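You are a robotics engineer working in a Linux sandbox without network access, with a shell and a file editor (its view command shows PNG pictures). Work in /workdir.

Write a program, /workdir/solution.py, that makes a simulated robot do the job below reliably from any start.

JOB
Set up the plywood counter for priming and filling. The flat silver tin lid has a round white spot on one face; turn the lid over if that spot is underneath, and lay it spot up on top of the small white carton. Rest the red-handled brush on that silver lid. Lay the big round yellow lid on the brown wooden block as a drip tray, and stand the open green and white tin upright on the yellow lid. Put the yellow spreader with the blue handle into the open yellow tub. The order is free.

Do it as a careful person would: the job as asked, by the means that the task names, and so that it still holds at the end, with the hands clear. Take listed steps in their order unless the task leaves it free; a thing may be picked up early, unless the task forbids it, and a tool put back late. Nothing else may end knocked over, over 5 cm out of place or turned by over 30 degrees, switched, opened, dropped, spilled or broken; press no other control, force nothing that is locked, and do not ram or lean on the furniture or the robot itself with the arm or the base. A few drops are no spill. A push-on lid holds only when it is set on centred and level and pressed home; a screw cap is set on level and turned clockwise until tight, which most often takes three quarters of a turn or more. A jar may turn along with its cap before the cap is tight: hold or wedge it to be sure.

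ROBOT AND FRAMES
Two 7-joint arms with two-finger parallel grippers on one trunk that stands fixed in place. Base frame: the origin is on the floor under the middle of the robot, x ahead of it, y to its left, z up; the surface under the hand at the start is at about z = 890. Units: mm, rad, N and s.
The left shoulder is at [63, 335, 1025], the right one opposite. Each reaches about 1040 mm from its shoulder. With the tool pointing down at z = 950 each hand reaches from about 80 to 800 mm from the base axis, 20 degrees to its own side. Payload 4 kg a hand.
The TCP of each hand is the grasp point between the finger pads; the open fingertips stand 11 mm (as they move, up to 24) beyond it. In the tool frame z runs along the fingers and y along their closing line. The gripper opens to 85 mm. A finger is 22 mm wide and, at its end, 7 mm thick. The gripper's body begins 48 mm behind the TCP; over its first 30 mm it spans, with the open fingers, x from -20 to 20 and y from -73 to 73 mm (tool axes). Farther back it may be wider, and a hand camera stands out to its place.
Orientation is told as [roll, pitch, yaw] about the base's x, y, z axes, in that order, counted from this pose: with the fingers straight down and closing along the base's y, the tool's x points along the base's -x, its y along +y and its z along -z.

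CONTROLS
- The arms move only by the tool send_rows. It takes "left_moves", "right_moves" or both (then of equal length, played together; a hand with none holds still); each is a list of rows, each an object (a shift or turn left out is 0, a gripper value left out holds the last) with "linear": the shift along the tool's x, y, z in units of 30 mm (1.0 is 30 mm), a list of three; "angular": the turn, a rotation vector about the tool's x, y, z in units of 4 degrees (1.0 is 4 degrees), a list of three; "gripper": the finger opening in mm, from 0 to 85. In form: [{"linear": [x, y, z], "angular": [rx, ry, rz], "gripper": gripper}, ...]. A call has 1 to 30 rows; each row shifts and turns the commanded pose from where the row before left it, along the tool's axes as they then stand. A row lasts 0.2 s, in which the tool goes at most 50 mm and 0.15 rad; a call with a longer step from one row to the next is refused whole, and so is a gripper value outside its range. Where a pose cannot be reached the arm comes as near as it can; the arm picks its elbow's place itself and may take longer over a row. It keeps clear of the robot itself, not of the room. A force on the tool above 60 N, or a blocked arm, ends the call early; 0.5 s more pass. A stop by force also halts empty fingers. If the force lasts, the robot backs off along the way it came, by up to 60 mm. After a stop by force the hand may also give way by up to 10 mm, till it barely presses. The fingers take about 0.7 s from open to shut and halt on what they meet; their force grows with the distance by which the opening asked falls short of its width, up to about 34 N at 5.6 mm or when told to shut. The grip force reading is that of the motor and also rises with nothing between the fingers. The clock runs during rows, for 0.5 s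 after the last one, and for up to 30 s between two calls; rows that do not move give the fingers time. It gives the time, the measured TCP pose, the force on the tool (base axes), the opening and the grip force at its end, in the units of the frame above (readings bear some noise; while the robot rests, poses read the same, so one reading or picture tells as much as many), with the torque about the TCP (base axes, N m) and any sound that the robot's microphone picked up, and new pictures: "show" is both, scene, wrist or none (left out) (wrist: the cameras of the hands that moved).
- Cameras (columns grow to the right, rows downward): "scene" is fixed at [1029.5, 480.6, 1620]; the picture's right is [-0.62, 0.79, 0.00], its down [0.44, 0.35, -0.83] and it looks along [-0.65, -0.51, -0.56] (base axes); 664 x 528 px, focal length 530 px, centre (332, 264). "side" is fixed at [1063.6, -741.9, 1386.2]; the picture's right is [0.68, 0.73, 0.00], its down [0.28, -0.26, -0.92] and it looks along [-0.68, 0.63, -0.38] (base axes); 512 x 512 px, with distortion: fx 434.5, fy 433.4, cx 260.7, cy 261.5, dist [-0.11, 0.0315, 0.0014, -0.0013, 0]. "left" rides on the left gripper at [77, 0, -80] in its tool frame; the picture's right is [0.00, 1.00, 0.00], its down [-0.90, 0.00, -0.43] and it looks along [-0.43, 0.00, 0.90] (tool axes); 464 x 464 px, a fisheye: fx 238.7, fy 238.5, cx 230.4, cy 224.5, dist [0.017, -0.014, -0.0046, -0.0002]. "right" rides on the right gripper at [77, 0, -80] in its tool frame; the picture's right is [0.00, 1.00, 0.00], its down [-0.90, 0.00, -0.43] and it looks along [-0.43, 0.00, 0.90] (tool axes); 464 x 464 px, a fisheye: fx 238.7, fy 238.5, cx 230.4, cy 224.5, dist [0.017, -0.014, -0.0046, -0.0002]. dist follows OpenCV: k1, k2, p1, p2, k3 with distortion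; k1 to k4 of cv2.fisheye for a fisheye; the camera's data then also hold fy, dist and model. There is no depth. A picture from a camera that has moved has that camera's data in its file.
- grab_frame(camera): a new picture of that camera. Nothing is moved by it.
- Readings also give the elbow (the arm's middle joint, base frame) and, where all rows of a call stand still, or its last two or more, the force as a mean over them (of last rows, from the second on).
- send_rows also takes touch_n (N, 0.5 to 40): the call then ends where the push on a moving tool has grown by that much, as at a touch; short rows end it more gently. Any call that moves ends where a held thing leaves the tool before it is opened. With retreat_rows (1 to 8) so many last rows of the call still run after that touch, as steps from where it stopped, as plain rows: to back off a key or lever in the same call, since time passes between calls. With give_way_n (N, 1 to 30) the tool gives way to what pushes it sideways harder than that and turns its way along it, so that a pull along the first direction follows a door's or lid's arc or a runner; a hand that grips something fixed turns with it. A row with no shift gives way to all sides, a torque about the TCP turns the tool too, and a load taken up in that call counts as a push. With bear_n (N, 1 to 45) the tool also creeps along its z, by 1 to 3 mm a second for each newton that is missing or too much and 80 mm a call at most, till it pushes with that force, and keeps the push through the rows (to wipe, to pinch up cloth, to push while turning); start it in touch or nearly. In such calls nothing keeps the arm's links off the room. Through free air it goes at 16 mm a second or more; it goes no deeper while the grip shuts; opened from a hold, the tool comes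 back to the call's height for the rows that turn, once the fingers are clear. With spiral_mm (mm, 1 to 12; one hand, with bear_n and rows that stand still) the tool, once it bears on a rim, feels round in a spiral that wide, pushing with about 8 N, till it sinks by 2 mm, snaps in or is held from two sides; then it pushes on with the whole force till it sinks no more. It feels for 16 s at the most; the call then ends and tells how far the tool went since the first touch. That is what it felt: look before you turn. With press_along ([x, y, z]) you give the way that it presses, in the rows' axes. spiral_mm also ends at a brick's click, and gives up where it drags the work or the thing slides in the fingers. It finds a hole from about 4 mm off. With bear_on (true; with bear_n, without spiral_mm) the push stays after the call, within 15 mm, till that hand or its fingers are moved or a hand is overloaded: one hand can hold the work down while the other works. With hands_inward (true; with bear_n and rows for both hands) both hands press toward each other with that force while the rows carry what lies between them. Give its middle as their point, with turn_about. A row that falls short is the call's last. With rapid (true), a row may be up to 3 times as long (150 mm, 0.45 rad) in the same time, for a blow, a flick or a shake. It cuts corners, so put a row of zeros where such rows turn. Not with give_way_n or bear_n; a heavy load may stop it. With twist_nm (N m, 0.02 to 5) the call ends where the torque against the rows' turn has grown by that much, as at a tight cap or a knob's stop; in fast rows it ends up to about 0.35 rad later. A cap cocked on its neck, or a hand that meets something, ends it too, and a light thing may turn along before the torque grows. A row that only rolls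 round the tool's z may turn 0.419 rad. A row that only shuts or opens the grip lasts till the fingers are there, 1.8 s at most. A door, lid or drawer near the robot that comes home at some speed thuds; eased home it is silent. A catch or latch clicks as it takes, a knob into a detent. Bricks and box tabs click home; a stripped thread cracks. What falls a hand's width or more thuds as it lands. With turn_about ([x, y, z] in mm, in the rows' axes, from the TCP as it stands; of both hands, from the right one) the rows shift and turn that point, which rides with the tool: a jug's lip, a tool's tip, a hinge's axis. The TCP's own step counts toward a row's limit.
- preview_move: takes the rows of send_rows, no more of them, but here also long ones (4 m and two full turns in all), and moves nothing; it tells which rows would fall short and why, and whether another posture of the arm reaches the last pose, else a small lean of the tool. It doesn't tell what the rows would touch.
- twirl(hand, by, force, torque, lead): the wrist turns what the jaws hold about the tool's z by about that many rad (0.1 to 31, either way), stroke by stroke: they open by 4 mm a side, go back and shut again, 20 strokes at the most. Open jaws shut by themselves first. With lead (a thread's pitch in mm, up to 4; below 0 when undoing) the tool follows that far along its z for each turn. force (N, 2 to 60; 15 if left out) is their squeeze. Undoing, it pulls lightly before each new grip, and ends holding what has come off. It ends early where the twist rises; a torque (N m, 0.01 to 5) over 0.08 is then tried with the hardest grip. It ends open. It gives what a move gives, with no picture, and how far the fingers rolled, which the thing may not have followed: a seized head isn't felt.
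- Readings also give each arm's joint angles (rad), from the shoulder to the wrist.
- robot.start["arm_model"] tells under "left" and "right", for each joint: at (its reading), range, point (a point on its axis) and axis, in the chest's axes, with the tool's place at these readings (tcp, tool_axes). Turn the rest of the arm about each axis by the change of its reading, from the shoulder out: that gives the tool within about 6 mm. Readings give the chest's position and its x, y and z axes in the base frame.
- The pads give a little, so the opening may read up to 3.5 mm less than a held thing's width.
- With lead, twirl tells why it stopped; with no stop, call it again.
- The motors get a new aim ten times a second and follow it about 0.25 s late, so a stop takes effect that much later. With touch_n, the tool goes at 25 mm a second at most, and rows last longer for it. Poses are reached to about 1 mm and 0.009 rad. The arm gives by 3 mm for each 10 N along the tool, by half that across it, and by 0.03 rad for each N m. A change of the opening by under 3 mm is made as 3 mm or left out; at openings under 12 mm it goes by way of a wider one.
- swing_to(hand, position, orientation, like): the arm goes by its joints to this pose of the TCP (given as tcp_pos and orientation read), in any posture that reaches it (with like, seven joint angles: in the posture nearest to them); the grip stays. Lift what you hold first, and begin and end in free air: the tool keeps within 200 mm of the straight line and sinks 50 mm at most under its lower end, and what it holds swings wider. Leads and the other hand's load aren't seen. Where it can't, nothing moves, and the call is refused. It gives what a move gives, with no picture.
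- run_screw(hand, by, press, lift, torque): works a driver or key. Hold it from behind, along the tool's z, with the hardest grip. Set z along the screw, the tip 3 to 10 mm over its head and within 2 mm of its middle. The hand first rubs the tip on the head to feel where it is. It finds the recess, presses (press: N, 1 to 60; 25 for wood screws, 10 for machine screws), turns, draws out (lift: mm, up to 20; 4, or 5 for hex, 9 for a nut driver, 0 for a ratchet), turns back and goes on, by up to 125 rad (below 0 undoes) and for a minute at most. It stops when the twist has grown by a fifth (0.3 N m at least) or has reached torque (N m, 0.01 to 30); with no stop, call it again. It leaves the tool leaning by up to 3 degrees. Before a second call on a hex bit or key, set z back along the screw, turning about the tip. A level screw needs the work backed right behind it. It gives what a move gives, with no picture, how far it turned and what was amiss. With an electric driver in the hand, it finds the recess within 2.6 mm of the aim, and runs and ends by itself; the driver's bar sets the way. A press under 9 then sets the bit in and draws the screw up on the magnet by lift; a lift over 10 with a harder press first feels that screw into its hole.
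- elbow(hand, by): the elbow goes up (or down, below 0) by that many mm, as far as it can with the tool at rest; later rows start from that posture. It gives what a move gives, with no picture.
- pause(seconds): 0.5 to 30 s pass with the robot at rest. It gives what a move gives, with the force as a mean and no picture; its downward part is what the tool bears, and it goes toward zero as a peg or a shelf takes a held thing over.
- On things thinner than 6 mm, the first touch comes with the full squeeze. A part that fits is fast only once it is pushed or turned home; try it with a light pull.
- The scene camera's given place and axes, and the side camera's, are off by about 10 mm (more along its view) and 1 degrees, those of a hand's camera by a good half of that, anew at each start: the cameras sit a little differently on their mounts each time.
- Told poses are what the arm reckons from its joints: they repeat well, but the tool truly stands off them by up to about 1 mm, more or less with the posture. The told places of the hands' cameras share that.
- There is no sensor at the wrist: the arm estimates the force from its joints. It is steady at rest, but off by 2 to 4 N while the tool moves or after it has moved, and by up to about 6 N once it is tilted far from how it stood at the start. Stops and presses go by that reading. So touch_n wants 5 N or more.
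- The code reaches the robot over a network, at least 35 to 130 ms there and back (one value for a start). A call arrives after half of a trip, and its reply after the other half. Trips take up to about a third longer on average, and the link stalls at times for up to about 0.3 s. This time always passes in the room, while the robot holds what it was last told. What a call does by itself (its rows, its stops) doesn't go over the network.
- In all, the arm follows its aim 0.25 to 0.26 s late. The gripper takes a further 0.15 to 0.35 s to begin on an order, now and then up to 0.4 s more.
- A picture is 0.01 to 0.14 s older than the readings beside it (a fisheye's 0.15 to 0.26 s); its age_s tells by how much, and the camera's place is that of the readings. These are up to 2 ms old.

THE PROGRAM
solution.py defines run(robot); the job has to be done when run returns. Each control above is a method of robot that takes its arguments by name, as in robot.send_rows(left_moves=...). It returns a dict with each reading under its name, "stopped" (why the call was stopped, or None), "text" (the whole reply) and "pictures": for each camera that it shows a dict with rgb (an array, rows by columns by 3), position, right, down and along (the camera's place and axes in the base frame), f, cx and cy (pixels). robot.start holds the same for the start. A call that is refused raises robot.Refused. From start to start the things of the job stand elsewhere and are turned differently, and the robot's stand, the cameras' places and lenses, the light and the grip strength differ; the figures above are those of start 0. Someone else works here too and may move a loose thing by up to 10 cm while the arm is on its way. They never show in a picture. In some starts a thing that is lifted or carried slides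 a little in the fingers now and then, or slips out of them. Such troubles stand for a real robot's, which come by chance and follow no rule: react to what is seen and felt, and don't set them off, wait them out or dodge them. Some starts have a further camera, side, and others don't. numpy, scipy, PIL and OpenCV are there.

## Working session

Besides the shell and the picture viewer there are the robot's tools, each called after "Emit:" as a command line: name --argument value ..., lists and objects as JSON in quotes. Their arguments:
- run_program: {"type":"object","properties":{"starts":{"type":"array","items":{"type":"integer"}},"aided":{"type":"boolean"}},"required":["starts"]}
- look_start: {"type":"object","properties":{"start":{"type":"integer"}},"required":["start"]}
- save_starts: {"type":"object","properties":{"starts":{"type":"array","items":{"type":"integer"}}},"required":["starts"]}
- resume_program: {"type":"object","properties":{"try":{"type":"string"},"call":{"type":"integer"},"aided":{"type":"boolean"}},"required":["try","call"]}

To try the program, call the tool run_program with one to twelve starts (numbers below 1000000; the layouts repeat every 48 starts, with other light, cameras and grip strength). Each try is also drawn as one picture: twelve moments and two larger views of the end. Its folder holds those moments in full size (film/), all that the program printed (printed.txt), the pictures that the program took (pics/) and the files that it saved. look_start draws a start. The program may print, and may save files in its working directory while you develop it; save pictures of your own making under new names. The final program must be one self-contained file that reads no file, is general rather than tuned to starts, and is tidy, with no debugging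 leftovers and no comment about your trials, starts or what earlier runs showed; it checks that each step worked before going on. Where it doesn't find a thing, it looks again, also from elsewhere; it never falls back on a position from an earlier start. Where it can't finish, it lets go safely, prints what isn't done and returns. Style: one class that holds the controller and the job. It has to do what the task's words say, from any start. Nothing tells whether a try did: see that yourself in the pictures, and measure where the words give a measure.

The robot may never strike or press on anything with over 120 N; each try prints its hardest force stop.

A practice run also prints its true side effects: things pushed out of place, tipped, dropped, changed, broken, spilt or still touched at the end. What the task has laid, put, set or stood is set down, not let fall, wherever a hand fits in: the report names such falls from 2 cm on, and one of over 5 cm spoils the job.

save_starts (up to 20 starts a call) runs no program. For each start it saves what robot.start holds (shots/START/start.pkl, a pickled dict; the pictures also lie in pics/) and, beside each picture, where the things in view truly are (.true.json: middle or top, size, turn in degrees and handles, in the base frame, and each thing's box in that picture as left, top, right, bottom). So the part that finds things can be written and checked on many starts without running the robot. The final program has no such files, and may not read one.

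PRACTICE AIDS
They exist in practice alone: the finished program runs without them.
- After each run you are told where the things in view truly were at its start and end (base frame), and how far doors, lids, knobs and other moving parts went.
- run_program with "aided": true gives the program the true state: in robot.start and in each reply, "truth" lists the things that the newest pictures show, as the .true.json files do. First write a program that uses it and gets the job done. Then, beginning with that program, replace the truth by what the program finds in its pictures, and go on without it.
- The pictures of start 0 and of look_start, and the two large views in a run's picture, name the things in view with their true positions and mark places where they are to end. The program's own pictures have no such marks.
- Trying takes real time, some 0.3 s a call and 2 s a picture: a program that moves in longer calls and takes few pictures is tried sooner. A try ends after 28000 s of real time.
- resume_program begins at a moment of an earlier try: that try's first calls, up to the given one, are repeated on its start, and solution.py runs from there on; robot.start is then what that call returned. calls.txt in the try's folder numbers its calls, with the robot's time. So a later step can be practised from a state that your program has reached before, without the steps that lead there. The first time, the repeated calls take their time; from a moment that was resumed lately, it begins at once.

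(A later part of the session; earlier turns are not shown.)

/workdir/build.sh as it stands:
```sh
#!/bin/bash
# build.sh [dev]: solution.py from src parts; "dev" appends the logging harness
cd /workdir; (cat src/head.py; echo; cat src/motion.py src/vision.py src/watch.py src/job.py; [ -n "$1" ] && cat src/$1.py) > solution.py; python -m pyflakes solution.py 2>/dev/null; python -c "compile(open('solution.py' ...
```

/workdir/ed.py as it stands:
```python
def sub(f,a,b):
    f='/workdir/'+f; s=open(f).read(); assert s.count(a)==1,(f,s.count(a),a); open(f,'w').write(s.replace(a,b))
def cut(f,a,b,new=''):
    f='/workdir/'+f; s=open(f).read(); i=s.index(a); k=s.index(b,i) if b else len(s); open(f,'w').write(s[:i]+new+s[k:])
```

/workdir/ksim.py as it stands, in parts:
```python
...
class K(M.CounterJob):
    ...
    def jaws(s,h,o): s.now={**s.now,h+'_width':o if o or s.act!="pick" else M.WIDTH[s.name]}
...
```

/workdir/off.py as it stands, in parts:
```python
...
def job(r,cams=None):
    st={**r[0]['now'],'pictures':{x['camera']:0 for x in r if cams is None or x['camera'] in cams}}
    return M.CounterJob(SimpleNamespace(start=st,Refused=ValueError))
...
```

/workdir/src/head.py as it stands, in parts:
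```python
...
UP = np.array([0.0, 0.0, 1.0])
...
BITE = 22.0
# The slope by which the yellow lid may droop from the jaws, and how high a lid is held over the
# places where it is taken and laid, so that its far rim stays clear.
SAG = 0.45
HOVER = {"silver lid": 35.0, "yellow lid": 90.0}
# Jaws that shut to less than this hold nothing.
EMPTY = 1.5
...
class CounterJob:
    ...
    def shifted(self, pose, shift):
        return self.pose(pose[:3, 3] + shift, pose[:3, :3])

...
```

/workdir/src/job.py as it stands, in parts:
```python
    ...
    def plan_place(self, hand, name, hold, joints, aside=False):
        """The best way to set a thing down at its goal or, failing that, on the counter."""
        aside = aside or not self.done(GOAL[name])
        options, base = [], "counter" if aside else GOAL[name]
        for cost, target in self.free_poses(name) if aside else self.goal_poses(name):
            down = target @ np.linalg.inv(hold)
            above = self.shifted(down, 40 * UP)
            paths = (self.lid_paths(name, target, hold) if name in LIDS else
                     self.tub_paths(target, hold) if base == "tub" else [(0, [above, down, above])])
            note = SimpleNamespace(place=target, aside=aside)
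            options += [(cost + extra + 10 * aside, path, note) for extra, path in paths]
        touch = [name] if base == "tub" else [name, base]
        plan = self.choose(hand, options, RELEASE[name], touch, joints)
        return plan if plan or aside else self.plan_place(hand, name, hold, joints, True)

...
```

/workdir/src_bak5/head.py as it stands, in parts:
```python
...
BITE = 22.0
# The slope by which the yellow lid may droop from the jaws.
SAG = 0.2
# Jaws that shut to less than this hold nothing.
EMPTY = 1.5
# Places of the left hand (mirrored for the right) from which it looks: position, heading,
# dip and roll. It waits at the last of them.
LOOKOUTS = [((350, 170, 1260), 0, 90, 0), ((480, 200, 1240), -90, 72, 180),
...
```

View /workdir/v/a.png

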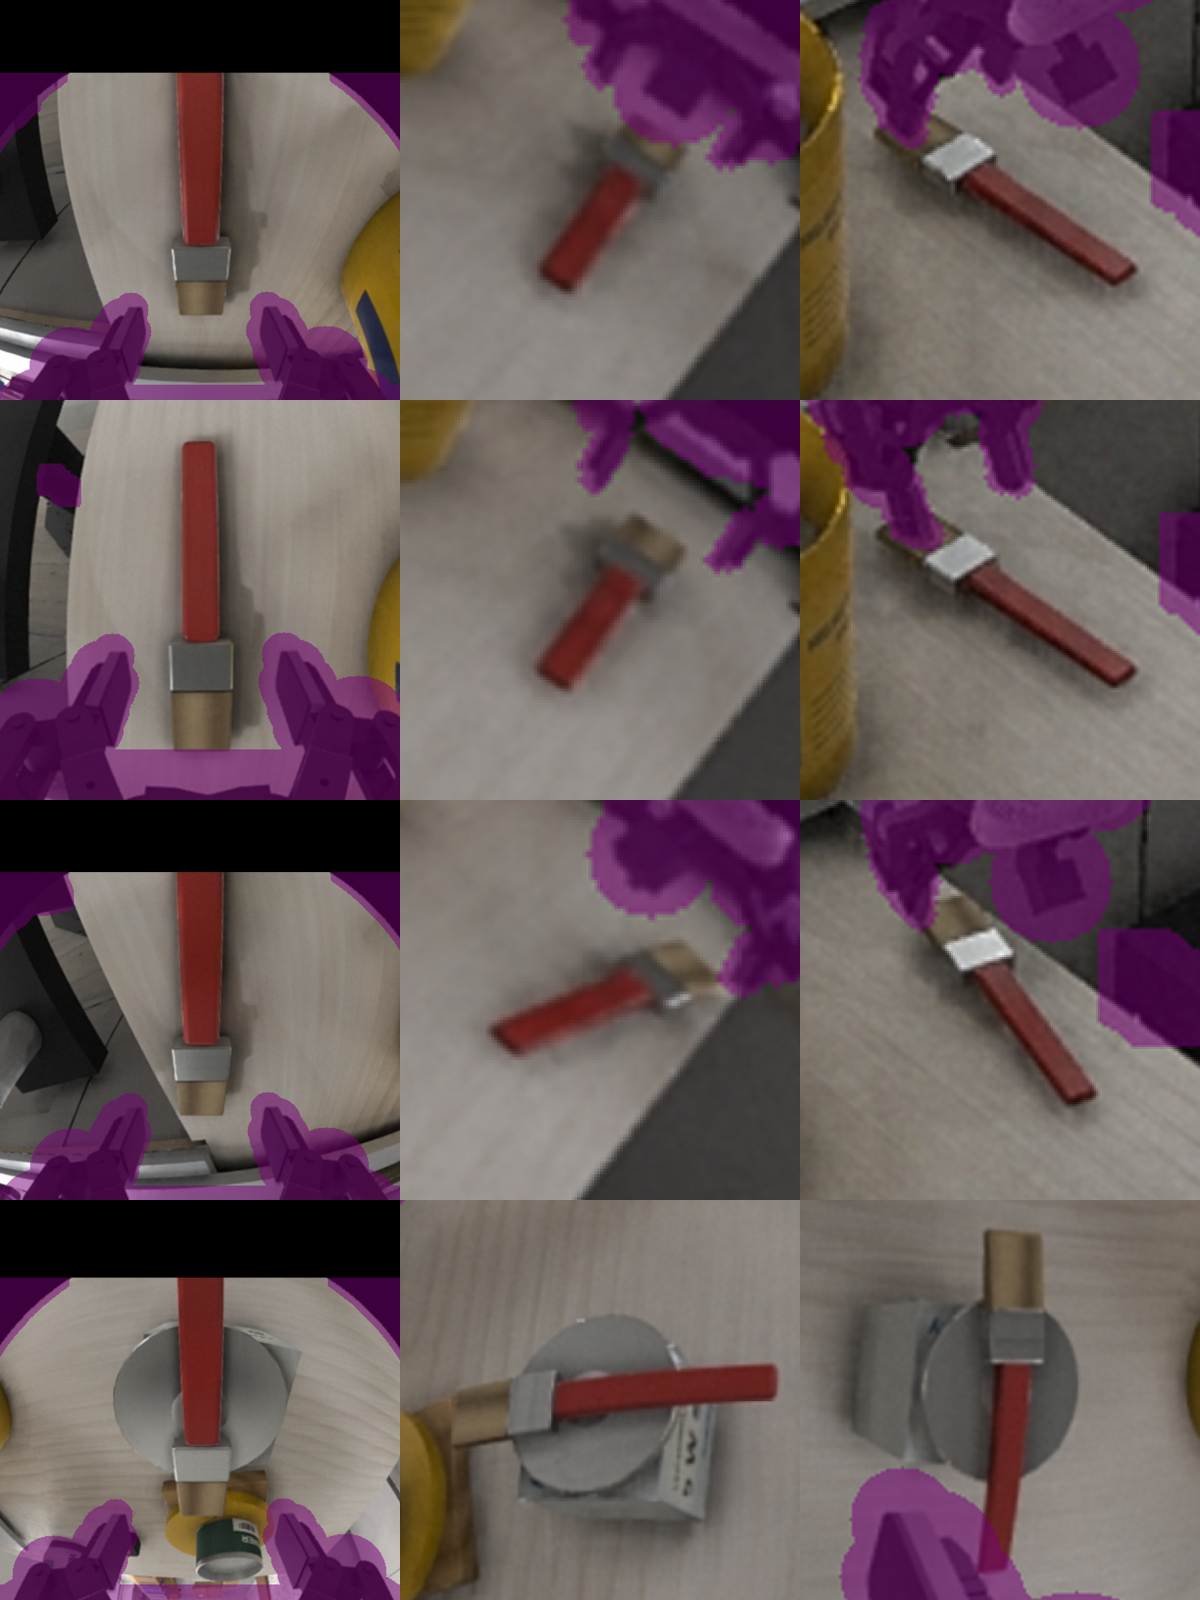

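```bash
cd /workdir && cat chk.py; python chk.py 043 338:429,287 347:516,366 351:714,79 353:238,104 355:468,170 358:561,349 360:507,331 363:631,30 370:781,117 379:495,67 384:384,315 388:441,197
```

```text
"""chk.py start:x,y ... (in run 0NN): top-down crops of the carton's top from the nearest hand-camera pictures; works without rec.pkl"""
import sys,glob,json,cv2,numpy as np
from off import M,sheet
from types import SimpleNamespace
run=sys.argv[1]; ims=[]
j=M.CounterJob.__new__(M.CounterJob); j.mounts={'c':np.eye(4)}
for a in sys.argv[2:]:
    s,xy=a.split(':'); c=np.array([*map(float,xy.split(',')),1009]); L=[]
    for f in sorted(glob.glob('runs/%s_start%s/pics/*.json'%(run,s))):
        p=json.load(open(f)); v=SimpleNamespace(camera='c',frame=j.pose(p['position'],np.column_stack([p[k] for k in ('right','down','along')])),focal=np.array([p['f'],p.get('fy',p['f'])]),centre=np.array([p['cx'],p['cy']]),dist=np.array(p.get('dist',np.zeros(5))),fisheye=p.get('model')=='fisheye')
        q=j.project(v,c[None])[0]; d=np.linalg.norm(v.frame[:3,3]-c); n=int(f.split('/')[-1][:3])
        if v.fisheye and np.linalg.norm(q-v.centre)<200 and q[1]<330: L.append((n,d,f,v))
    near=sorted(sorted([l for l in L if l[1]<330],key=lambda l:l[1])[:6],key=lambda l:l[0])[-4:]
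    while len(near)<4: near.append(near[-1])
    for n,d,f,v in near:
        g=np.stack(np.mgrid[-110:110:1.4,-110:110:1.4],-1); P=c+np.dstack([g,np.zeros(g.shape[:2])])
        im=cv2.remap(cv2.imread(f[:-4]+'png'),j.project(v,P).astype(np.float32),None,cv2.INTER_LINEAR)
        cv2.putText(im,'%s #%d'%(s,n),(2,12),0,.45,(0,255,0)); ims.append(im)
sheet(ims,8)
```

View /workdir/v/a.png

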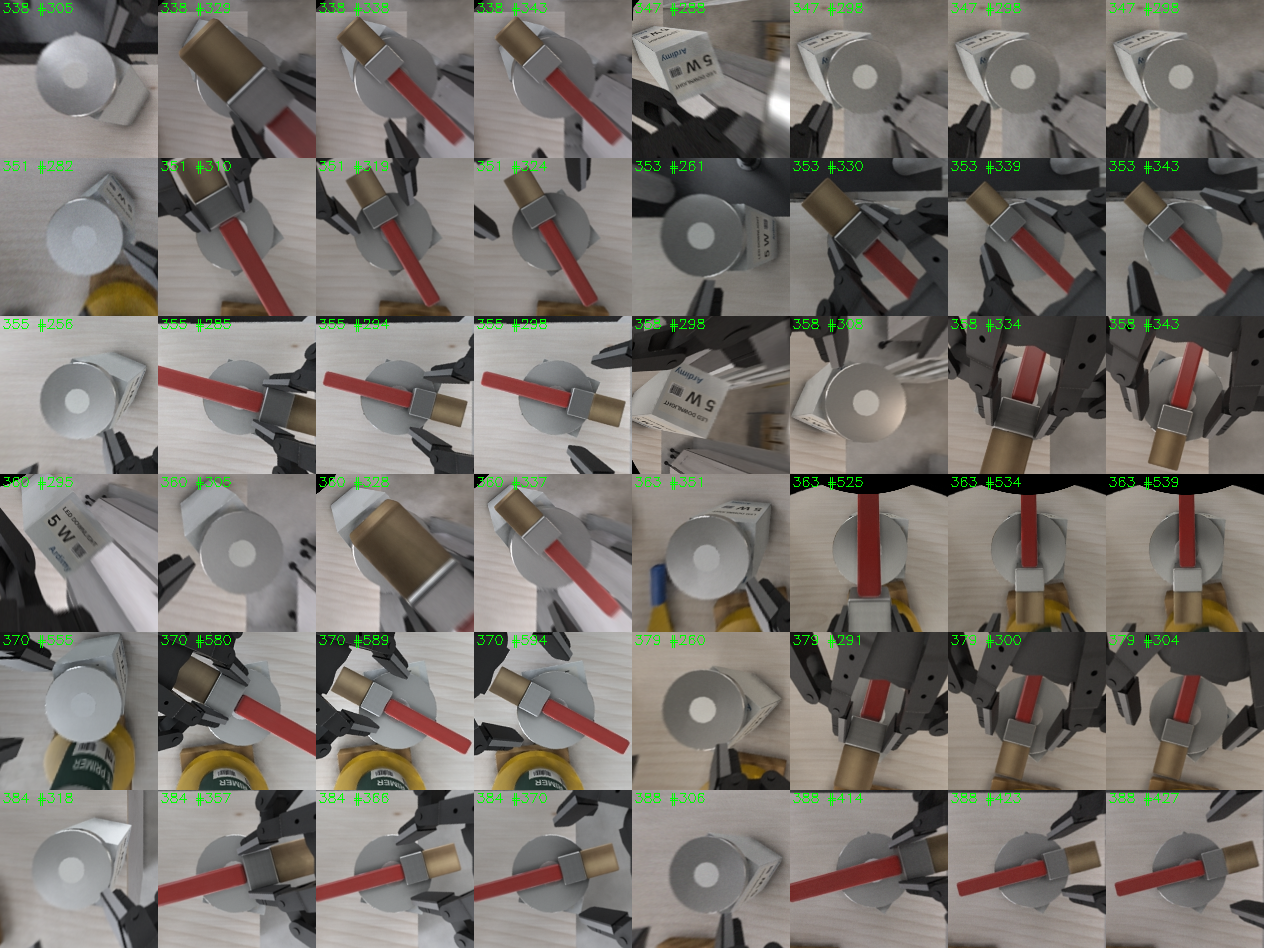

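View /workdir/runs/043_start370/film.png

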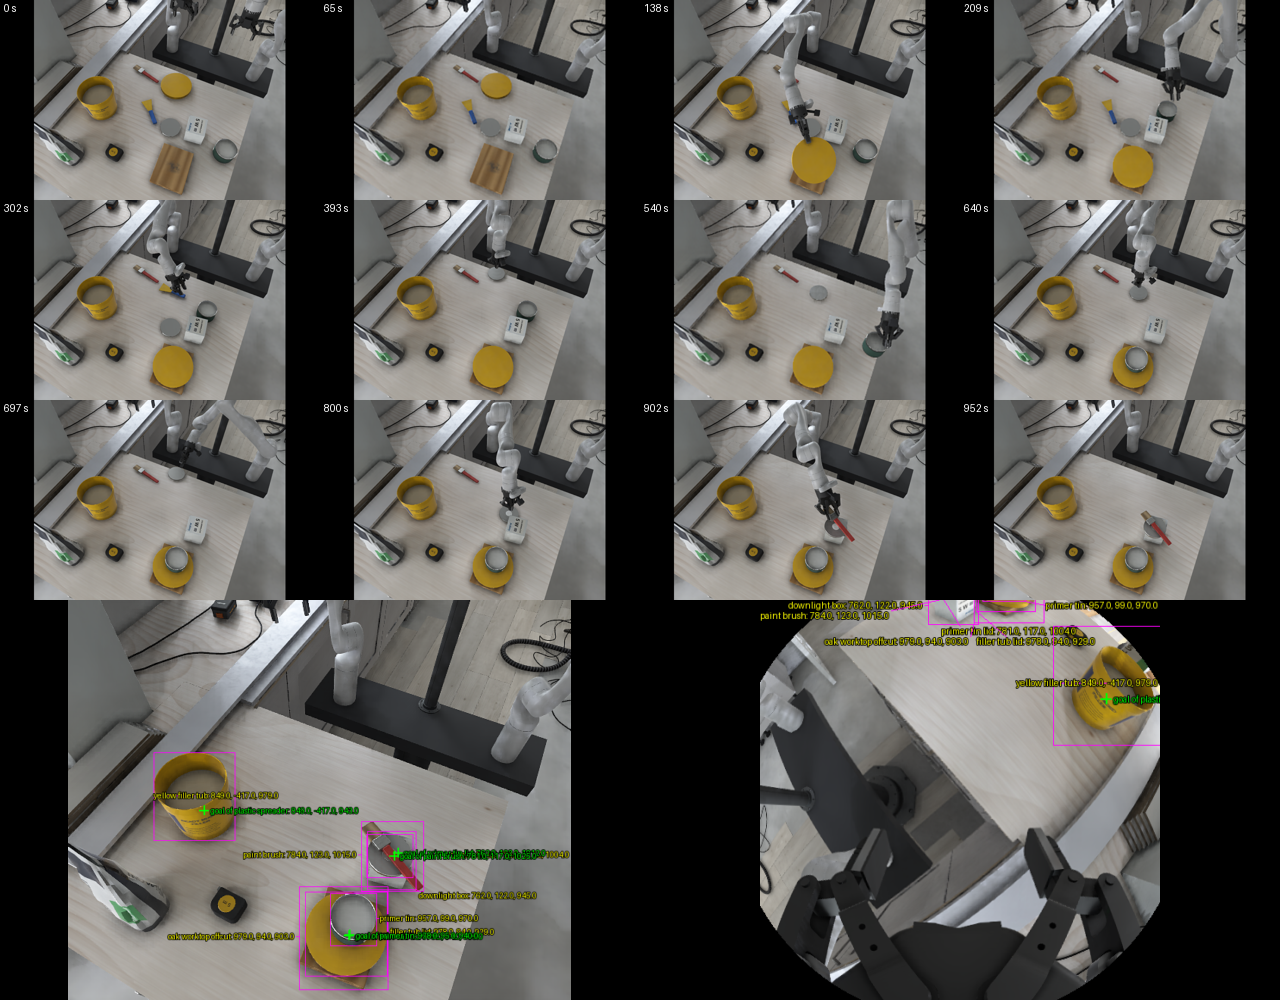

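```bash
cd /workdir && export OMP_NUM_THREADS=1 OPENBLAS_NUM_THREADS=1; cat > /tmp/p.py <<'EOF'
from ed import *
sub('src/head.py','''# The slope by which the yellow lid may droop from the jaws, and how high a lid is held over the
# places where it is taken and laid, so that its far rim stays clear.
SAG = 0.45
HOVER = {"silver lid": 35.0, "yellow lid": 90.0}
''','''# The slope by which the yellow lid may droop from the jaws.
SAG = 0.45
# How high a thing is held over its place: enough for that droop, and for the tin's pull on a
# stretched arm.
HOVER = {"silver lid": 35.0, "yellow lid": 90.0, "tin": 55.0, "brush": 40.0, "spreader": 40.0}
''')
sub('src/job.py','above = self.shifted(down, 40 * UP)','above = self.shifted(down, HOVER[name] * UP)')
EOF
PYTHONPATH=. python /tmp/p.py; (python ksim.py 15 82 13 > v/h0.txt 2>&1 & python ksim.py 72 85 92 > v/h1.txt 2>&1; wait); cat v/h0.txt v/h1.txt | cut -c1-200
```

```text
15 | sye-r0.4/90 Gye-l3.7/19 {m35 z170} Pye-l4.5/21 Gti-l4.6/35 Pti-l3.3/35 ssp-r2.9/40 Gsp-r0.8/79 Psp-r3.7/44 ssi-l1.4/90 Gsi-l1.6/19 Psi-l2.3/13 Gbr-r0.8/58 Pbr-r3.4/58 | n136 l21 40s
34 | sye-r0.4/90 Gye-r6.7/19 {m35 z211} Pye-r7.7/14 Gti-l5.0/34 Pti-l3.3/35 Gsp-r11.5/58 Psp-r12.3/58ASIDE Gsp-r0.3/79 Psp-r3.6/44 ssi-r1.7/62 ssi-r1.4/74 Gsi-l1.7/19 Psi-l2.6/13 Gbr-r1.2/45 Pbr-r3.6/
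13 | sye-l0.5/90 sye-l0.4/90 Gye-l0.6/0 {m35 z163} Pye-l3.4/14 Gti-l3.4/45 Pti-l1.3/45 Gsp-r12.2/79 Psp-r12.3/79ASIDE Gsp-r0.9/90 Psp-r3.1/55 ssi-r3.1/62 ssi-r1.5/62 ssi-r1.3/90 Gsi-l2.9/32 Psi-l2.4/1
24 | sye-r0.4/90 Gye-l2.7/19 {m35 z161} Pye-l3.5/14 Gti-l4.5/35 <load len6 top1082> Pti-l3.3/35 Gsp-r10.0/70 Psp-r12.1/70ASIDE Gsp-r0.2/79 Psp-r3.4/44 ssi-l1.7/74 Gsi-l1.9/19 Psi-l2.9/13 Gbr-r0.7/58 P
37 | sye-r0.4/90 Gye-r1.8/19 {m35 z166} Pye-r2.9/14 Gti-l4.4/45 Pti-l1.8/45 Gsp-r0.5/79 Psp-r3.3/44 ssi-l1.4/90 Gsi-l1.6/19 Psi-l2.3/13 Gbr-l2.8/45 Pbr-l2.1/45 | n123 l19 23s
44 | sye-r0.4/90 Gye-l3.2/32 {m35 z161} Pye-l2.0/14 Gti-l3.5/44 Pti-l2.6/45 Gsp-r10.9/58 Psp-r12.5/58ASIDE Gsp-r0.2/79 Psp-r3.2/44 ssi-l1.3/90 Gsi-l1.5/19 Psi-l2.8/13 Gbr-r0.9/58 Pbr-r3.5/58 | n148 l2
```

```bash
cd /workdir && ./build.sh dev
```

```text
1643 solution.py
```

Emit:
run_program --starts '[385,386,387,391,392,393,395,396,397,399,408,418]'

```text
start 385: the program ran to its end; ended at 509 s after 336 calls; force stops 0; side effects: none; picture: runs/044_start385/film.png
truly, at the start (base frame, mm): primer tin lid middle [532.0, 98.0, 894.0], turned 25.0 degrees; downlight box middle [474.0, 219.0, 945.0], turned 25.0 degrees; filler tub lid middle [410.0, -100.0, 906.0], turned -90.0 degrees; oak worktop offcut middle [791.0, -7.0, 903.0], turned -151.0 degrees; primer tin middle [808.0, 249.0, 925.0], turned 179.0 degrees; plastic spreader middle [717.0, -209.0, 898.0], turned 5.0 degrees; yellow filler tub middle [750.0, -433.0, 979.0], turned -26.0 degrees; paint brush middle [488.0, -402.0, 896.0], turned 3.0 degrees
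truly, at the end (base frame, mm): primer tin lid middle [474.0, 213.0, 1004.0], turned 177.0 degrees; downlight box middle [474.0, 218.0, 945.0], turned 25.0 degrees; filler tub lid middle [803.0, -1.0, 933.0], turned -75.0 degrees; oak worktop offcut middle [791.0, -7.0, 903.0], turned -151.0 degrees; primer tin middle [777.0, -1.0, 973.0], turned 157.0 degrees; yellow filler tub middle [750.0, -433.0, 979.0], turned -26.0 degrees; paint brush middle [473.0, 203.0, 1015.0], turned 59.0 degrees
truly, parts that move: peninsula top drawer slides from 0 (shut) to 410 (open) mm: 0 at the start, 0 to 0 on the way, 0 at the end
| | sye-r90@67 Gye-l45@98 Pye-l14@112 Gti-l58@133 Pti-l58@147 Gsp-r80@167 Psp-r65@184 ssi-l90@204 ssi-l90@219 Gsi-l20@242 Psi-l13@262 Gbr-r70@282 Pbr-r70@298 | cpu 95

start 386: the program ran to its end; ended at 519 s after 342 calls; force stops 0; side effects: none; picture: runs/044_start386/film.png
truly, at the start (base frame, mm): primer tin lid middle [539.0, 226.0, 894.0], turned 59.0 degrees; downlight box middle [425.0, 296.0, 945.0], turned 58.0 degrees; filler tub lid middle [460.0, -50.0, 906.0], turned -90.0 degrees; oak worktop offcut middle [732.0, 55.0, 903.0], turned -174.0 degrees; primer tin middle [808.0, 265.0, 925.0], turned -140.0 degrees; plastic spreader middle [749.0, -144.0, 898.0], turned -162.0 degrees; yellow filler tub middle [723.0, -341.0, 979.0], turned -99.0 degrees; paint brush middle [454.0, -378.0, 896.0], turned 105.0 degrees
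truly, at the end (base frame, mm): primer tin lid middle [428.0, 290.0, 1004.0], turned 142.0 degrees; downlight box middle [425.0, 295.0, 945.0], turned 58.0 degrees; filler tub lid middle [741.0, 58.0, 933.0], turned -89.0 degrees; oak worktop offcut middle [732.0, 55.0, 903.0], turned -174.0 degrees; primer tin middle [734.0, 58.0, 973.0], turned -143.0 degrees; yellow filler tub middle [723.0, -341.0, 979.0], turned -99.0 degrees; paint brush middle [432.0, 291.0, 1015.0], turned -151.0 degrees
truly, parts that move: peninsula top drawer slides from 0 (shut) to 410 (open) mm: 0 at the start, 0 to 0 on the way, 0 at the end
| sye-r90@35 Gye-l32@57 Pye-l14@69 Gti-l70@87 Pti-l70@100 Gsp-r58@123 Psp-r58@133ASIDE Gsp-r80@154 Psp-r45@170 ssi-l90@190 Gsi-l20@211 Psi-l13@228 STOP 251 stopped in row 5 (right hand): the held thing left the tool; the commanded pose is now the measured 
The brush was missed or has slipped while it was lifted.
Gbr-r70@247!FAIL | [281 survey brush moved 26 ] Gbr-r70@288 Pbr-r70@303 | cpu 96

start 387: the program ran to its end; ended at 411 s after 283 calls; force stops 0; side effects: none; picture: runs/044_start387/film.png
truly, at the start (base frame, mm): primer tin lid middle [623.0, 229.0, 894.0], turned 77.0 degrees; downlight box middle [496.0, 234.0, 945.0], turned 82.0 degrees; filler tub lid middle [410.0, -50.0, 906.0], turned -90.0 degrees; oak worktop offcut middle [742.0, 121.0, 903.0], turned 131.0 degrees; primer tin middle [812.0, 356.0, 925.0], turned 87.0 degrees; plastic spreader middle [676.0, -122.0, 898.0], turned 115.0 degrees; yellow filler tub middle [697.0, -366.0, 979.0], turned -75.0 degrees; paint brush middle [517.0, -287.0, 896.0], turned 87.0 degrees
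truly, at the end (base frame, mm): primer tin lid middle [497.0, 230.0, 1004.0], turned 138.0 degrees; downlight box middle [497.0, 235.0, 945.0], turned 83.0 degrees; filler tub lid middle [747.0, 126.0, 933.0], turned -69.0 degrees; oak worktop offcut middle [742.0, 121.0, 903.0], turned 131.0 degrees; primer tin middle [749.0, 125.0, 973.0], turned 67.0 degrees; yellow filler tub middle [697.0, -366.0, 979.0], turned -75.0 degrees; paint brush middle [500.0, 232.0, 1015.0], turned -150.0 degrees
truly, parts that move: peninsula top drawer slides from 0 (shut) to 410 (open) mm: 0 at the start, 0 to 0 on the way, 0 at the end
| sye-r90@35 Gye-l32@63 Pye-l14@77 Gti-l70@99 Pti-l70@112 Gsp-r80@132 Psp-r45@149 ssi-l90@168 Gsi-l20@189 Psi-l13@210 Gbr-r70@230 Pbr-r70@245 | cpu 64

start 391: the program ran to its end; ended at 541 s after 350 calls; force stops 0; side effects: none; picture: runs/044_start391/film.png
truly, at the start (base frame, mm): primer tin lid middle [515.0, 203.0, 894.0], turned 19.0 degrees; downlight box middle [471.0, 329.0, 945.0], turned 19.0 degrees; filler tub lid middle [510.0, -50.0, 906.0], turned -90.0 degrees; oak worktop offcut middle [790.0, 6.0, 903.0], turned -93.0 degrees; primer tin middle [804.0, 353.0, 925.0], turned -164.0 degrees; plastic spreader middle [712.0, -170.0, 898.0], turned 0.0 degrees; yellow filler tub middle [706.0, -347.0, 979.0], turned -52.0 degrees; paint brush middle [452.0, -352.0, 896.0], turned 137.0 degrees
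truly, at the end (base frame, mm): primer tin lid middle [472.0, 338.0, 1004.0], turned 72.0 degrees; downlight box middle [471.0, 329.0, 945.0], turned 19.0 degrees; filler tub lid middle [802.0, 6.0, 933.0], turned -91.0 degrees; oak worktop offcut middle [790.0, 6.0, 903.0], turned -93.0 degrees; primer tin middle [798.0, 3.0, 973.0], turned -130.0 degrees; yellow filler tub middle [706.0, -347.0, 979.0], turned -52.0 degrees; paint brush middle [475.0, 347.0, 1015.0], turned -105.0 degrees
truly, parts that move: peninsula top drawer slides from 0 (shut) to 410 (open) mm: 0 at the start, 0 to 0 on the way, 0 at the end; peninsula middle drawer slides from 0 (shut) to 410 (open) mm: 0 at the start, 0 to 0 on the way, 0 at the end
| | sye-r90@67 Gye-l20@95 Pye-l14@113 [134 look tin moved 91 ] Gti-l58@143 Pti-l58@157 Gsp-r80@180 Psp-r65@199 ssi-l90@219 Gsi-r20@241 Psi-r13@265 Gbr-l58@292 Pbr-l58@306 | cpu 76

start 392: the program ran to its end; ended at 557 s after 343 calls; force stops 0; side effects: none; picture: runs/044_start392/film.png
truly, at the start (base frame, mm): primer tin lid middle [867.0, 148.0, 894.0], turned 92.0 degrees; downlight box middle [733.0, 144.0, 945.0], turned 92.0 degrees; filler tub lid middle [410.0, -100.0, 906.0], turned -90.0 degrees; oak worktop offcut middle [777.0, -13.0, 903.0], turned 4.0 degrees; primer tin middle [645.0, 318.0, 925.0], turned 105.0 degrees; plastic spreader middle [660.0, -184.0, 898.0], turned 12.0 degrees; yellow filler tub middle [603.0, -377.0, 979.0], turned 8.0 degrees; paint brush middle [374.0, -419.0, 896.0], turned 56.0 degrees
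truly, at the end (base frame, mm): primer tin lid middle [639.0, 177.0, 1004.0], turned 125.0 degrees; downlight box middle [635.0, 187.0, 945.0], turned 87.0 degrees; filler tub lid middle [783.0, -13.0, 933.0], turned -76.0 degrees; oak worktop offcut middle [777.0, -13.0, 903.0], turned 4.0 degrees; primer tin middle [769.0, 3.0, 973.0], turned 96.0 degrees; yellow filler tub middle [603.0, -377.0, 979.0], turned 8.0 degrees; paint brush middle [651.0, 182.0, 1015.0], turned -165.0 degrees
truly, parts that move: peninsula top drawer slides from 0 (shut) to 410 (open) mm: 0 at the start, 0 to 0 on the way, 0 at the end
| | sye-l90@69 Gye-l32@95 Pye-l14@111 [135 look carton moved 96 ] Gti-l58@141 Pti-l58@156 Gsp-r90@183 Psp-r55@200 ssi-l50@219 Gsi-l20@239 Psi-l13@259 Gbr-r58@283 Pbr-r50@305 | cpu 97

start 393: the program ran to its end; ended at 543 s after 361 calls; force stops 0; side effects: none; picture: runs/044_start393/film.png
truly, at the start (base frame, mm): primer tin lid middle [553.0, 262.0, 916.0], turned 115.0 degrees; downlight box middle [461.0, 221.0, 945.0], turned 114.0 degrees; filler tub lid middle [410.0, -100.0, 906.0], turned -90.0 degrees; oak worktop offcut middle [730.0, 130.0, 903.0], turned -28.0 degrees; primer tin middle [639.0, 319.0, 925.0], turned -8.0 degrees; plastic spreader middle [797.0, -292.0, 898.0], turned 152.0 degrees; yellow filler tub middle [581.0, -334.0, 979.0], turned -105.0 degrees; paint brush middle [378.0, -309.0, 896.0], turned 58.0 degrees
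truly, at the end (base frame, mm): primer tin lid middle [462.0, 212.0, 1004.0], turned 93.0 degrees; downlight box middle [461.0, 220.0, 945.0], turned 114.0 degrees; filler tub lid middle [737.0, 132.0, 933.0], turned -36.0 degrees; oak worktop offcut middle [730.0, 130.0, 903.0], turned -28.0 degrees; primer tin middle [737.0, 132.0, 973.0], turned 22.0 degrees; yellow filler tub middle [581.0, -334.0, 979.0], turned -105.0 degrees; paint brush middle [466.0, 215.0, 1015.0], turned -165.0 degrees
truly, parts that move: peninsula top drawer slides from 0 (shut) to 410 (open) mm: 0 at the start, 0 to 0 on the way, 0 at the end; peninsula middle drawer slides from 0 (shut) to 410 (open) mm: 0 at the start, 0 to 0 on the way, 0 at the end
| | sye-r90@67 Gye-r20@90 Pye-r14@107 Gti-l80@128 Pti-l80@147 Gsp-r58@167 Psp-r58@182ASIDE Gsp-r90@206 Psp-r55@220 ssi-l75@242 Gsi-l20@264 Psi-l13@283 Gbr-r70@306 Pbr-r70@323 | cpu 109

start 395: the program ran to its end; ended at 459 s after 314 calls; force stops 0; side effects: none; picture: runs/044_start395/film.png
truly, at the start (base frame, mm): primer tin lid middle [390.0, 309.0, 894.0], turned -70.0 degrees; downlight box middle [513.0, 355.0, 945.0], turned -70.0 degrees; filler tub lid middle [460.0, -50.0, 906.0], turned -90.0 degrees; oak worktop offcut middle [692.0, -20.0, 903.0], turned -2.0 degrees; primer tin middle [667.0, 352.0, 925.0], turned 18.0 degrees; plastic spreader middle [867.0, -207.0, 898.0], turned 155.0 degrees; yellow filler tub middle [624.0, -322.0, 979.0], turned 15.0 degrees; paint brush middle [415.0, -320.0, 896.0], turned -115.0 degrees
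truly, at the end (base frame, mm): primer tin lid middle [512.0, 367.0, 1004.0], turned 180.0 degrees; downlight box middle [513.0, 356.0, 945.0], turned -70.0 degrees; filler tub lid middle [698.0, -20.0, 934.0], turned -95.0 degrees; oak worktop offcut middle [692.0, -20.0, 903.0], turned -2.0 degrees; primer tin middle [697.0, -20.0, 973.0], turned -33.0 degrees; yellow filler tub middle [624.0, -322.0, 979.0], turned 15.0 degrees; paint brush middle [503.0, 374.0, 1015.0], turned -59.0 degrees
truly, parts that move: peninsula top drawer slides from 0 (shut) to 410 (open) mm: 0 at the start, 0 to 0 on the way, 0 at the end
| sye-r90@35 Gye-l20@61 Pye-l14@76 Gti-l70@95 Pti-l70@105 Gsp-r35@125 Psp-r35@141ASIDE Gsp-r80@160 Psp-r45@175 ssi-r75@194 Gsi-r20@219 Psi-r13@236 Gbr-l45@263 Pbr-l45@276 | cpu 75

start 396: the program ran to its end; ended at 399 s after 279 calls; force stops 0; side effects: none; picture: runs/044_start396/film.png
truly, at the start (base frame, mm): primer tin lid middle [541.0, 335.0, 894.0], turned 138.0 degrees; downlight box middle [451.0, 236.0, 945.0], turned 138.0 degrees; filler tub lid middle [460.0, -50.0, 906.0], turned -90.0 degrees; oak worktop offcut middle [721.0, 119.0, 903.0], turned -51.0 degrees; primer tin middle [941.0, 326.0, 925.0], turned -118.0 degrees; plastic spreader middle [731.0, -151.0, 898.0], turned -77.0 degrees; yellow filler tub middle [635.0, -356.0, 979.0], turned -96.0 degrees; paint brush middle [437.0, -265.0, 896.0], turned 57.0 degrees
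truly, at the end (base frame, mm): primer tin lid middle [452.0, 231.0, 1004.0], turned 68.0 degrees; downlight box middle [451.0, 237.0, 945.0], turned 138.0 degrees; filler tub lid middle [732.0, 124.0, 933.0], turned -43.0 degrees; oak worktop offcut middle [721.0, 119.0, 903.0], turned -51.0 degrees; primer tin middle [728.0, 122.0, 973.0], turned -132.0 degrees; yellow filler tub middle [635.0, -356.0, 979.0], turned -96.0 degrees; paint brush middle [455.0, 233.0, 1015.0], turned -165.0 degrees
truly, parts that move: peninsula top drawer slides from 0 (shut) to 410 (open) mm: 0 at the start, 0 to 0 on the way, 0 at the end
| sye-r90@35 Gye-r20@58 Pye-r14@70 Gti-l45@96 Pti-l45@106 Gsp-r70@126 Psp-r75@141 ssi-l90@161 Gsi-l20@187 Psi-l13@209 Gbr-r70@228 Pbr-r70@241 | cpu 64

start 397: the program ran to its end; ended at 654 s after 454 calls; force stops 0; side effects: none; picture: runs/044_start397/film.png
truly, at the start (base frame, mm): primer tin lid middle [794.0, -40.0, 894.0], turned 112.0 degrees; downlight box middle [668.0, -1.0, 945.0], turned 83.0 degrees; filler tub lid middle [460.0, -50.0, 906.0], turned -90.0 degrees; oak worktop offcut middle [889.0, 79.0, 903.0], turned -25.0 degrees; primer tin middle [758.0, 302.0, 925.0], turned -62.0 degrees; plastic spreader middle [806.0, -295.0, 898.0], turned 8.0 degrees; yellow filler tub middle [610.0, -378.0, 979.0], turned -90.0 degrees; paint brush middle [426.0, -313.0, 896.0], turned -77.0 degrees
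truly, at the end (base frame, mm): primer tin lid middle [667.0, -15.0, 1004.0], turned 171.0 degrees; downlight box middle [669.0, -2.0, 945.0], turned 83.0 degrees; filler tub lid middle [894.0, 75.0, 933.0], turned -76.0 degrees; oak worktop offcut middle [889.0, 79.0, 903.0], turned -25.0 degrees; primer tin middle [881.0, 97.0, 973.0], turned -82.0 degrees; yellow filler tub middle [610.0, -378.0, 979.0], turned -90.0 degrees; paint brush middle [657.0, -14.0, 1015.0], turned 0.0 degrees
truly, parts that move: peninsula top drawer slides from 0 (shut) to 410 (open) mm: 0 at the start, 0 to 0 on the way, 0 at the end; peninsula middle drawer slides from 0 (shut) to 410 (open) mm: 0 at the start, 0 to 0 on the way, 0 at the end
| sye-l90@35 sye-l90@52 Gye-l0@72 [87 look gone ['silver lid']] Pye-l14@87 [97 look gone ['silver lid']] Gti-l45@111 Pti-l45@127 Gsp-r90@154 Psp-r90@167ASIDE Gsp-r80@187 STOP 192 stopped (right hand): the held thing left the tool; the commanded pose is now the measured one
LOST@192 The spreader has slipped while it was carried.
| NOPLAN-pick-si@223 | Gsp-r90@260 Psp-r55@277 ssi-r62@293 ssi-r62@308 ssi-r75@331 Gsi-l32@358 Psi-l13@376 Gbr-r70@400 Pbr-r70@417 | cpu 140

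start 399: the program ran to its end; ended at 603 s after 377 calls; force stops 0; side effects: none; picture: runs/044_start399/film.png
truly, at the start (base frame, mm): primer tin lid middle [634.0, 189.0, 894.0], turned -142.0 degrees; downlight box middle [717.0, 84.0, 945.0], turned -142.0 degrees; filler tub lid middle [510.0, -50.0, 906.0], turned -90.0 degrees; oak worktop offcut middle [984.0, 121.0, 903.0], turned -5.0 degrees; primer tin middle [841.0, 344.0, 925.0], turned 52.0 degrees; plastic spreader middle [930.0, -84.0, 898.0], turned -100.0 degrees; yellow filler tub middle [731.0, -366.0, 979.0], turned 97.0 degrees; paint brush middle [494.0, -330.0, 896.0], turned -117.0 degrees
truly, at the end (base frame, mm): primer tin lid middle [717.0, 73.0, 1004.0], turned 3.0 degrees; downlight box middle [717.0, 83.0, 945.0], turned -142.0 degrees; filler tub lid middle [985.0, 120.0, 934.0], turned -105.0 degrees; oak worktop offcut middle [984.0, 121.0, 903.0], turned -5.0 degrees; primer tin middle [985.0, 121.0, 973.0], turned 77.0 degrees; yellow filler tub middle [731.0, -366.0, 979.0], turned 97.0 degrees; paint brush middle [727.0, 76.0, 1015.0], turned -149.0 degrees
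truly, parts that move: peninsula top drawer slides from 0 (shut) to 410 (open) mm: 0 at the start, 0 to 0 on the way, 0 at the end; peninsula middle drawer slides from 0 (shut) to 410 (open) mm: 0 at the start, 0 to 0 on the way, 0 at the end
| | sye-r90@67 Gye-l20@92 Pye-l21@108 Gti-l35@129 Pti-l35@145!FAIL | ssp-r40@198 Gsp-r80@223 Psp-r45@240 ssi-l90@261 Gsi-l20@283 Psi-l13@302 Gbr-r58@323 Pbr-r58@339 | REFUSED swing_to it found no way there; nothing moved
cpu 103

start 408: the program ran to its end; ended at 540 s after 364 calls; force stops 0; side effects: none; picture: runs/044_start408/film.png
truly, at the start (base frame, mm): primer tin lid middle [583.0, 219.0, 894.0], turned 40.0 degrees; downlight box middle [497.0, 321.0, 945.0], turned 40.0 degrees; filler tub lid middle [510.0, -50.0, 906.0], turned -90.0 degrees; oak worktop offcut middle [974.0, 106.0, 903.0], turned -147.0 degrees; primer tin middle [752.0, 203.0, 925.0], turned 62.0 degrees; plastic spreader middle [720.0, -130.0, 898.0], turned -132.0 degrees; yellow filler tub middle [852.0, -381.0, 979.0], turned 156.0 degrees; paint brush middle [504.0, -317.0, 896.0], turned 103.0 degrees
truly, at the end (base frame, mm): primer tin lid middle [501.0, 315.0, 1004.0], turned -171.0 degrees; downlight box middle [497.0, 320.0, 945.0], turned 40.0 degrees; filler tub lid middle [984.0, 102.0, 934.0], turned -100.0 degrees; oak worktop offcut middle [974.0, 106.0, 903.0], turned -147.0 degrees; primer tin middle [986.0, 107.0, 973.0], turned 138.0 degrees; yellow filler tub middle [852.0, -381.0, 979.0], turned 156.0 degrees; paint brush middle [505.0, 319.0, 1015.0], turned -150.0 degrees
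truly, parts that move: peninsula top drawer slides from 0 (shut) to 410 (open) mm: 0 at the start, 0 to 0 on the way, 0 at the end; peninsula middle drawer slides from 0 (shut) to 410 (open) mm: 0 at the start, 0 to 0 on the way, 0 at the end
| sye-r90@35 Gye-l20@63 Pye-l14@77 Gti-l35@98 STOP 117 stopped in row 2 (left hand): the arm was blocked; the commanded pose is now the measured one
Pti-l35@116!FAIL | Gsp-r58@160 Psp-r58@170ASIDE Gsp-r80@190 Psp-r45@206 ssi-l75@226 Gsi-l20@248 Psi-l13@263 | Gbr-r58@310 Pbr-r58@325 | cpu 102

start 418: the program ran to its end; ended at 675 s after 436 calls; force stops 0; side effects: none; picture: runs/044_start418/film.png
truly, at the start (base frame, mm): primer tin lid middle [785.0, -10.0, 894.0], turned 10.0 degrees; downlight box middle [762.0, 122.0, 945.0], turned 10.0 degrees; filler tub lid middle [510.0, -100.0, 906.0], turned -90.0 degrees; oak worktop offcut middle [979.0, 94.0, 903.0], turned -174.0 degrees; primer tin middle [792.0, 294.0, 925.0], turned -63.0 degrees; plastic spreader middle [748.0, -153.0, 898.0], turned -133.0 degrees; yellow filler tub middle [849.0, -417.0, 979.0], turned -116.0 degrees; paint brush middle [510.0, -316.0, 896.0], turned -103.0 degrees
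truly, at the end (base frame, mm): primer tin lid middle [772.0, 122.0, 1004.0], turned -73.0 degrees; downlight box middle [762.0, 122.0, 945.0], turned 10.0 degrees; filler tub lid middle [978.0, 102.0, 932.0], turned -44.0 degrees; oak worktop offcut middle [979.0, 94.0, 903.0], turned -174.0 degrees; primer tin middle [972.0, 90.0, 973.0], turned -115.0 degrees; yellow filler tub middle [849.0, -417.0, 979.0], turned -116.0 degrees; paint brush middle [780.0, 126.0, 1015.0], turned -149.0 degrees
truly, parts that move: peninsula top drawer slides from 0 (shut) to 410 (open) mm: 0 at the start, 0 to 0 on the way, 0 at the end; peninsula middle drawer slides from 0 (shut) to 410 (open) mm: 0 at the start, 0 to 0 on the way, 0 at the end
| sye-r90@35 Gye-r20@60 Pye-r14@79 Gti-l35@101 STOP 127 stopped in row 1 (left hand): the arm was blocked; the commanded pose is now the measured one
Pti-l35@132 Gsp-r58@156 Psp-r58@173ASIDE Gsp-r80@192 Psp-r45@207 ssi-r62@223 ssi-r75@239 Gsi-l20@263 STOP 274 stopped (left hand): the held thing left the tool; the commanded pose is now the measured one
LOST@274 The silver lid has slipped while it was carried.
| ssi-r75@314 Gsi-l20@342 Psi-l13@354 Gbr-r45@377 Pbr-r45@391 | cpu 121
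```

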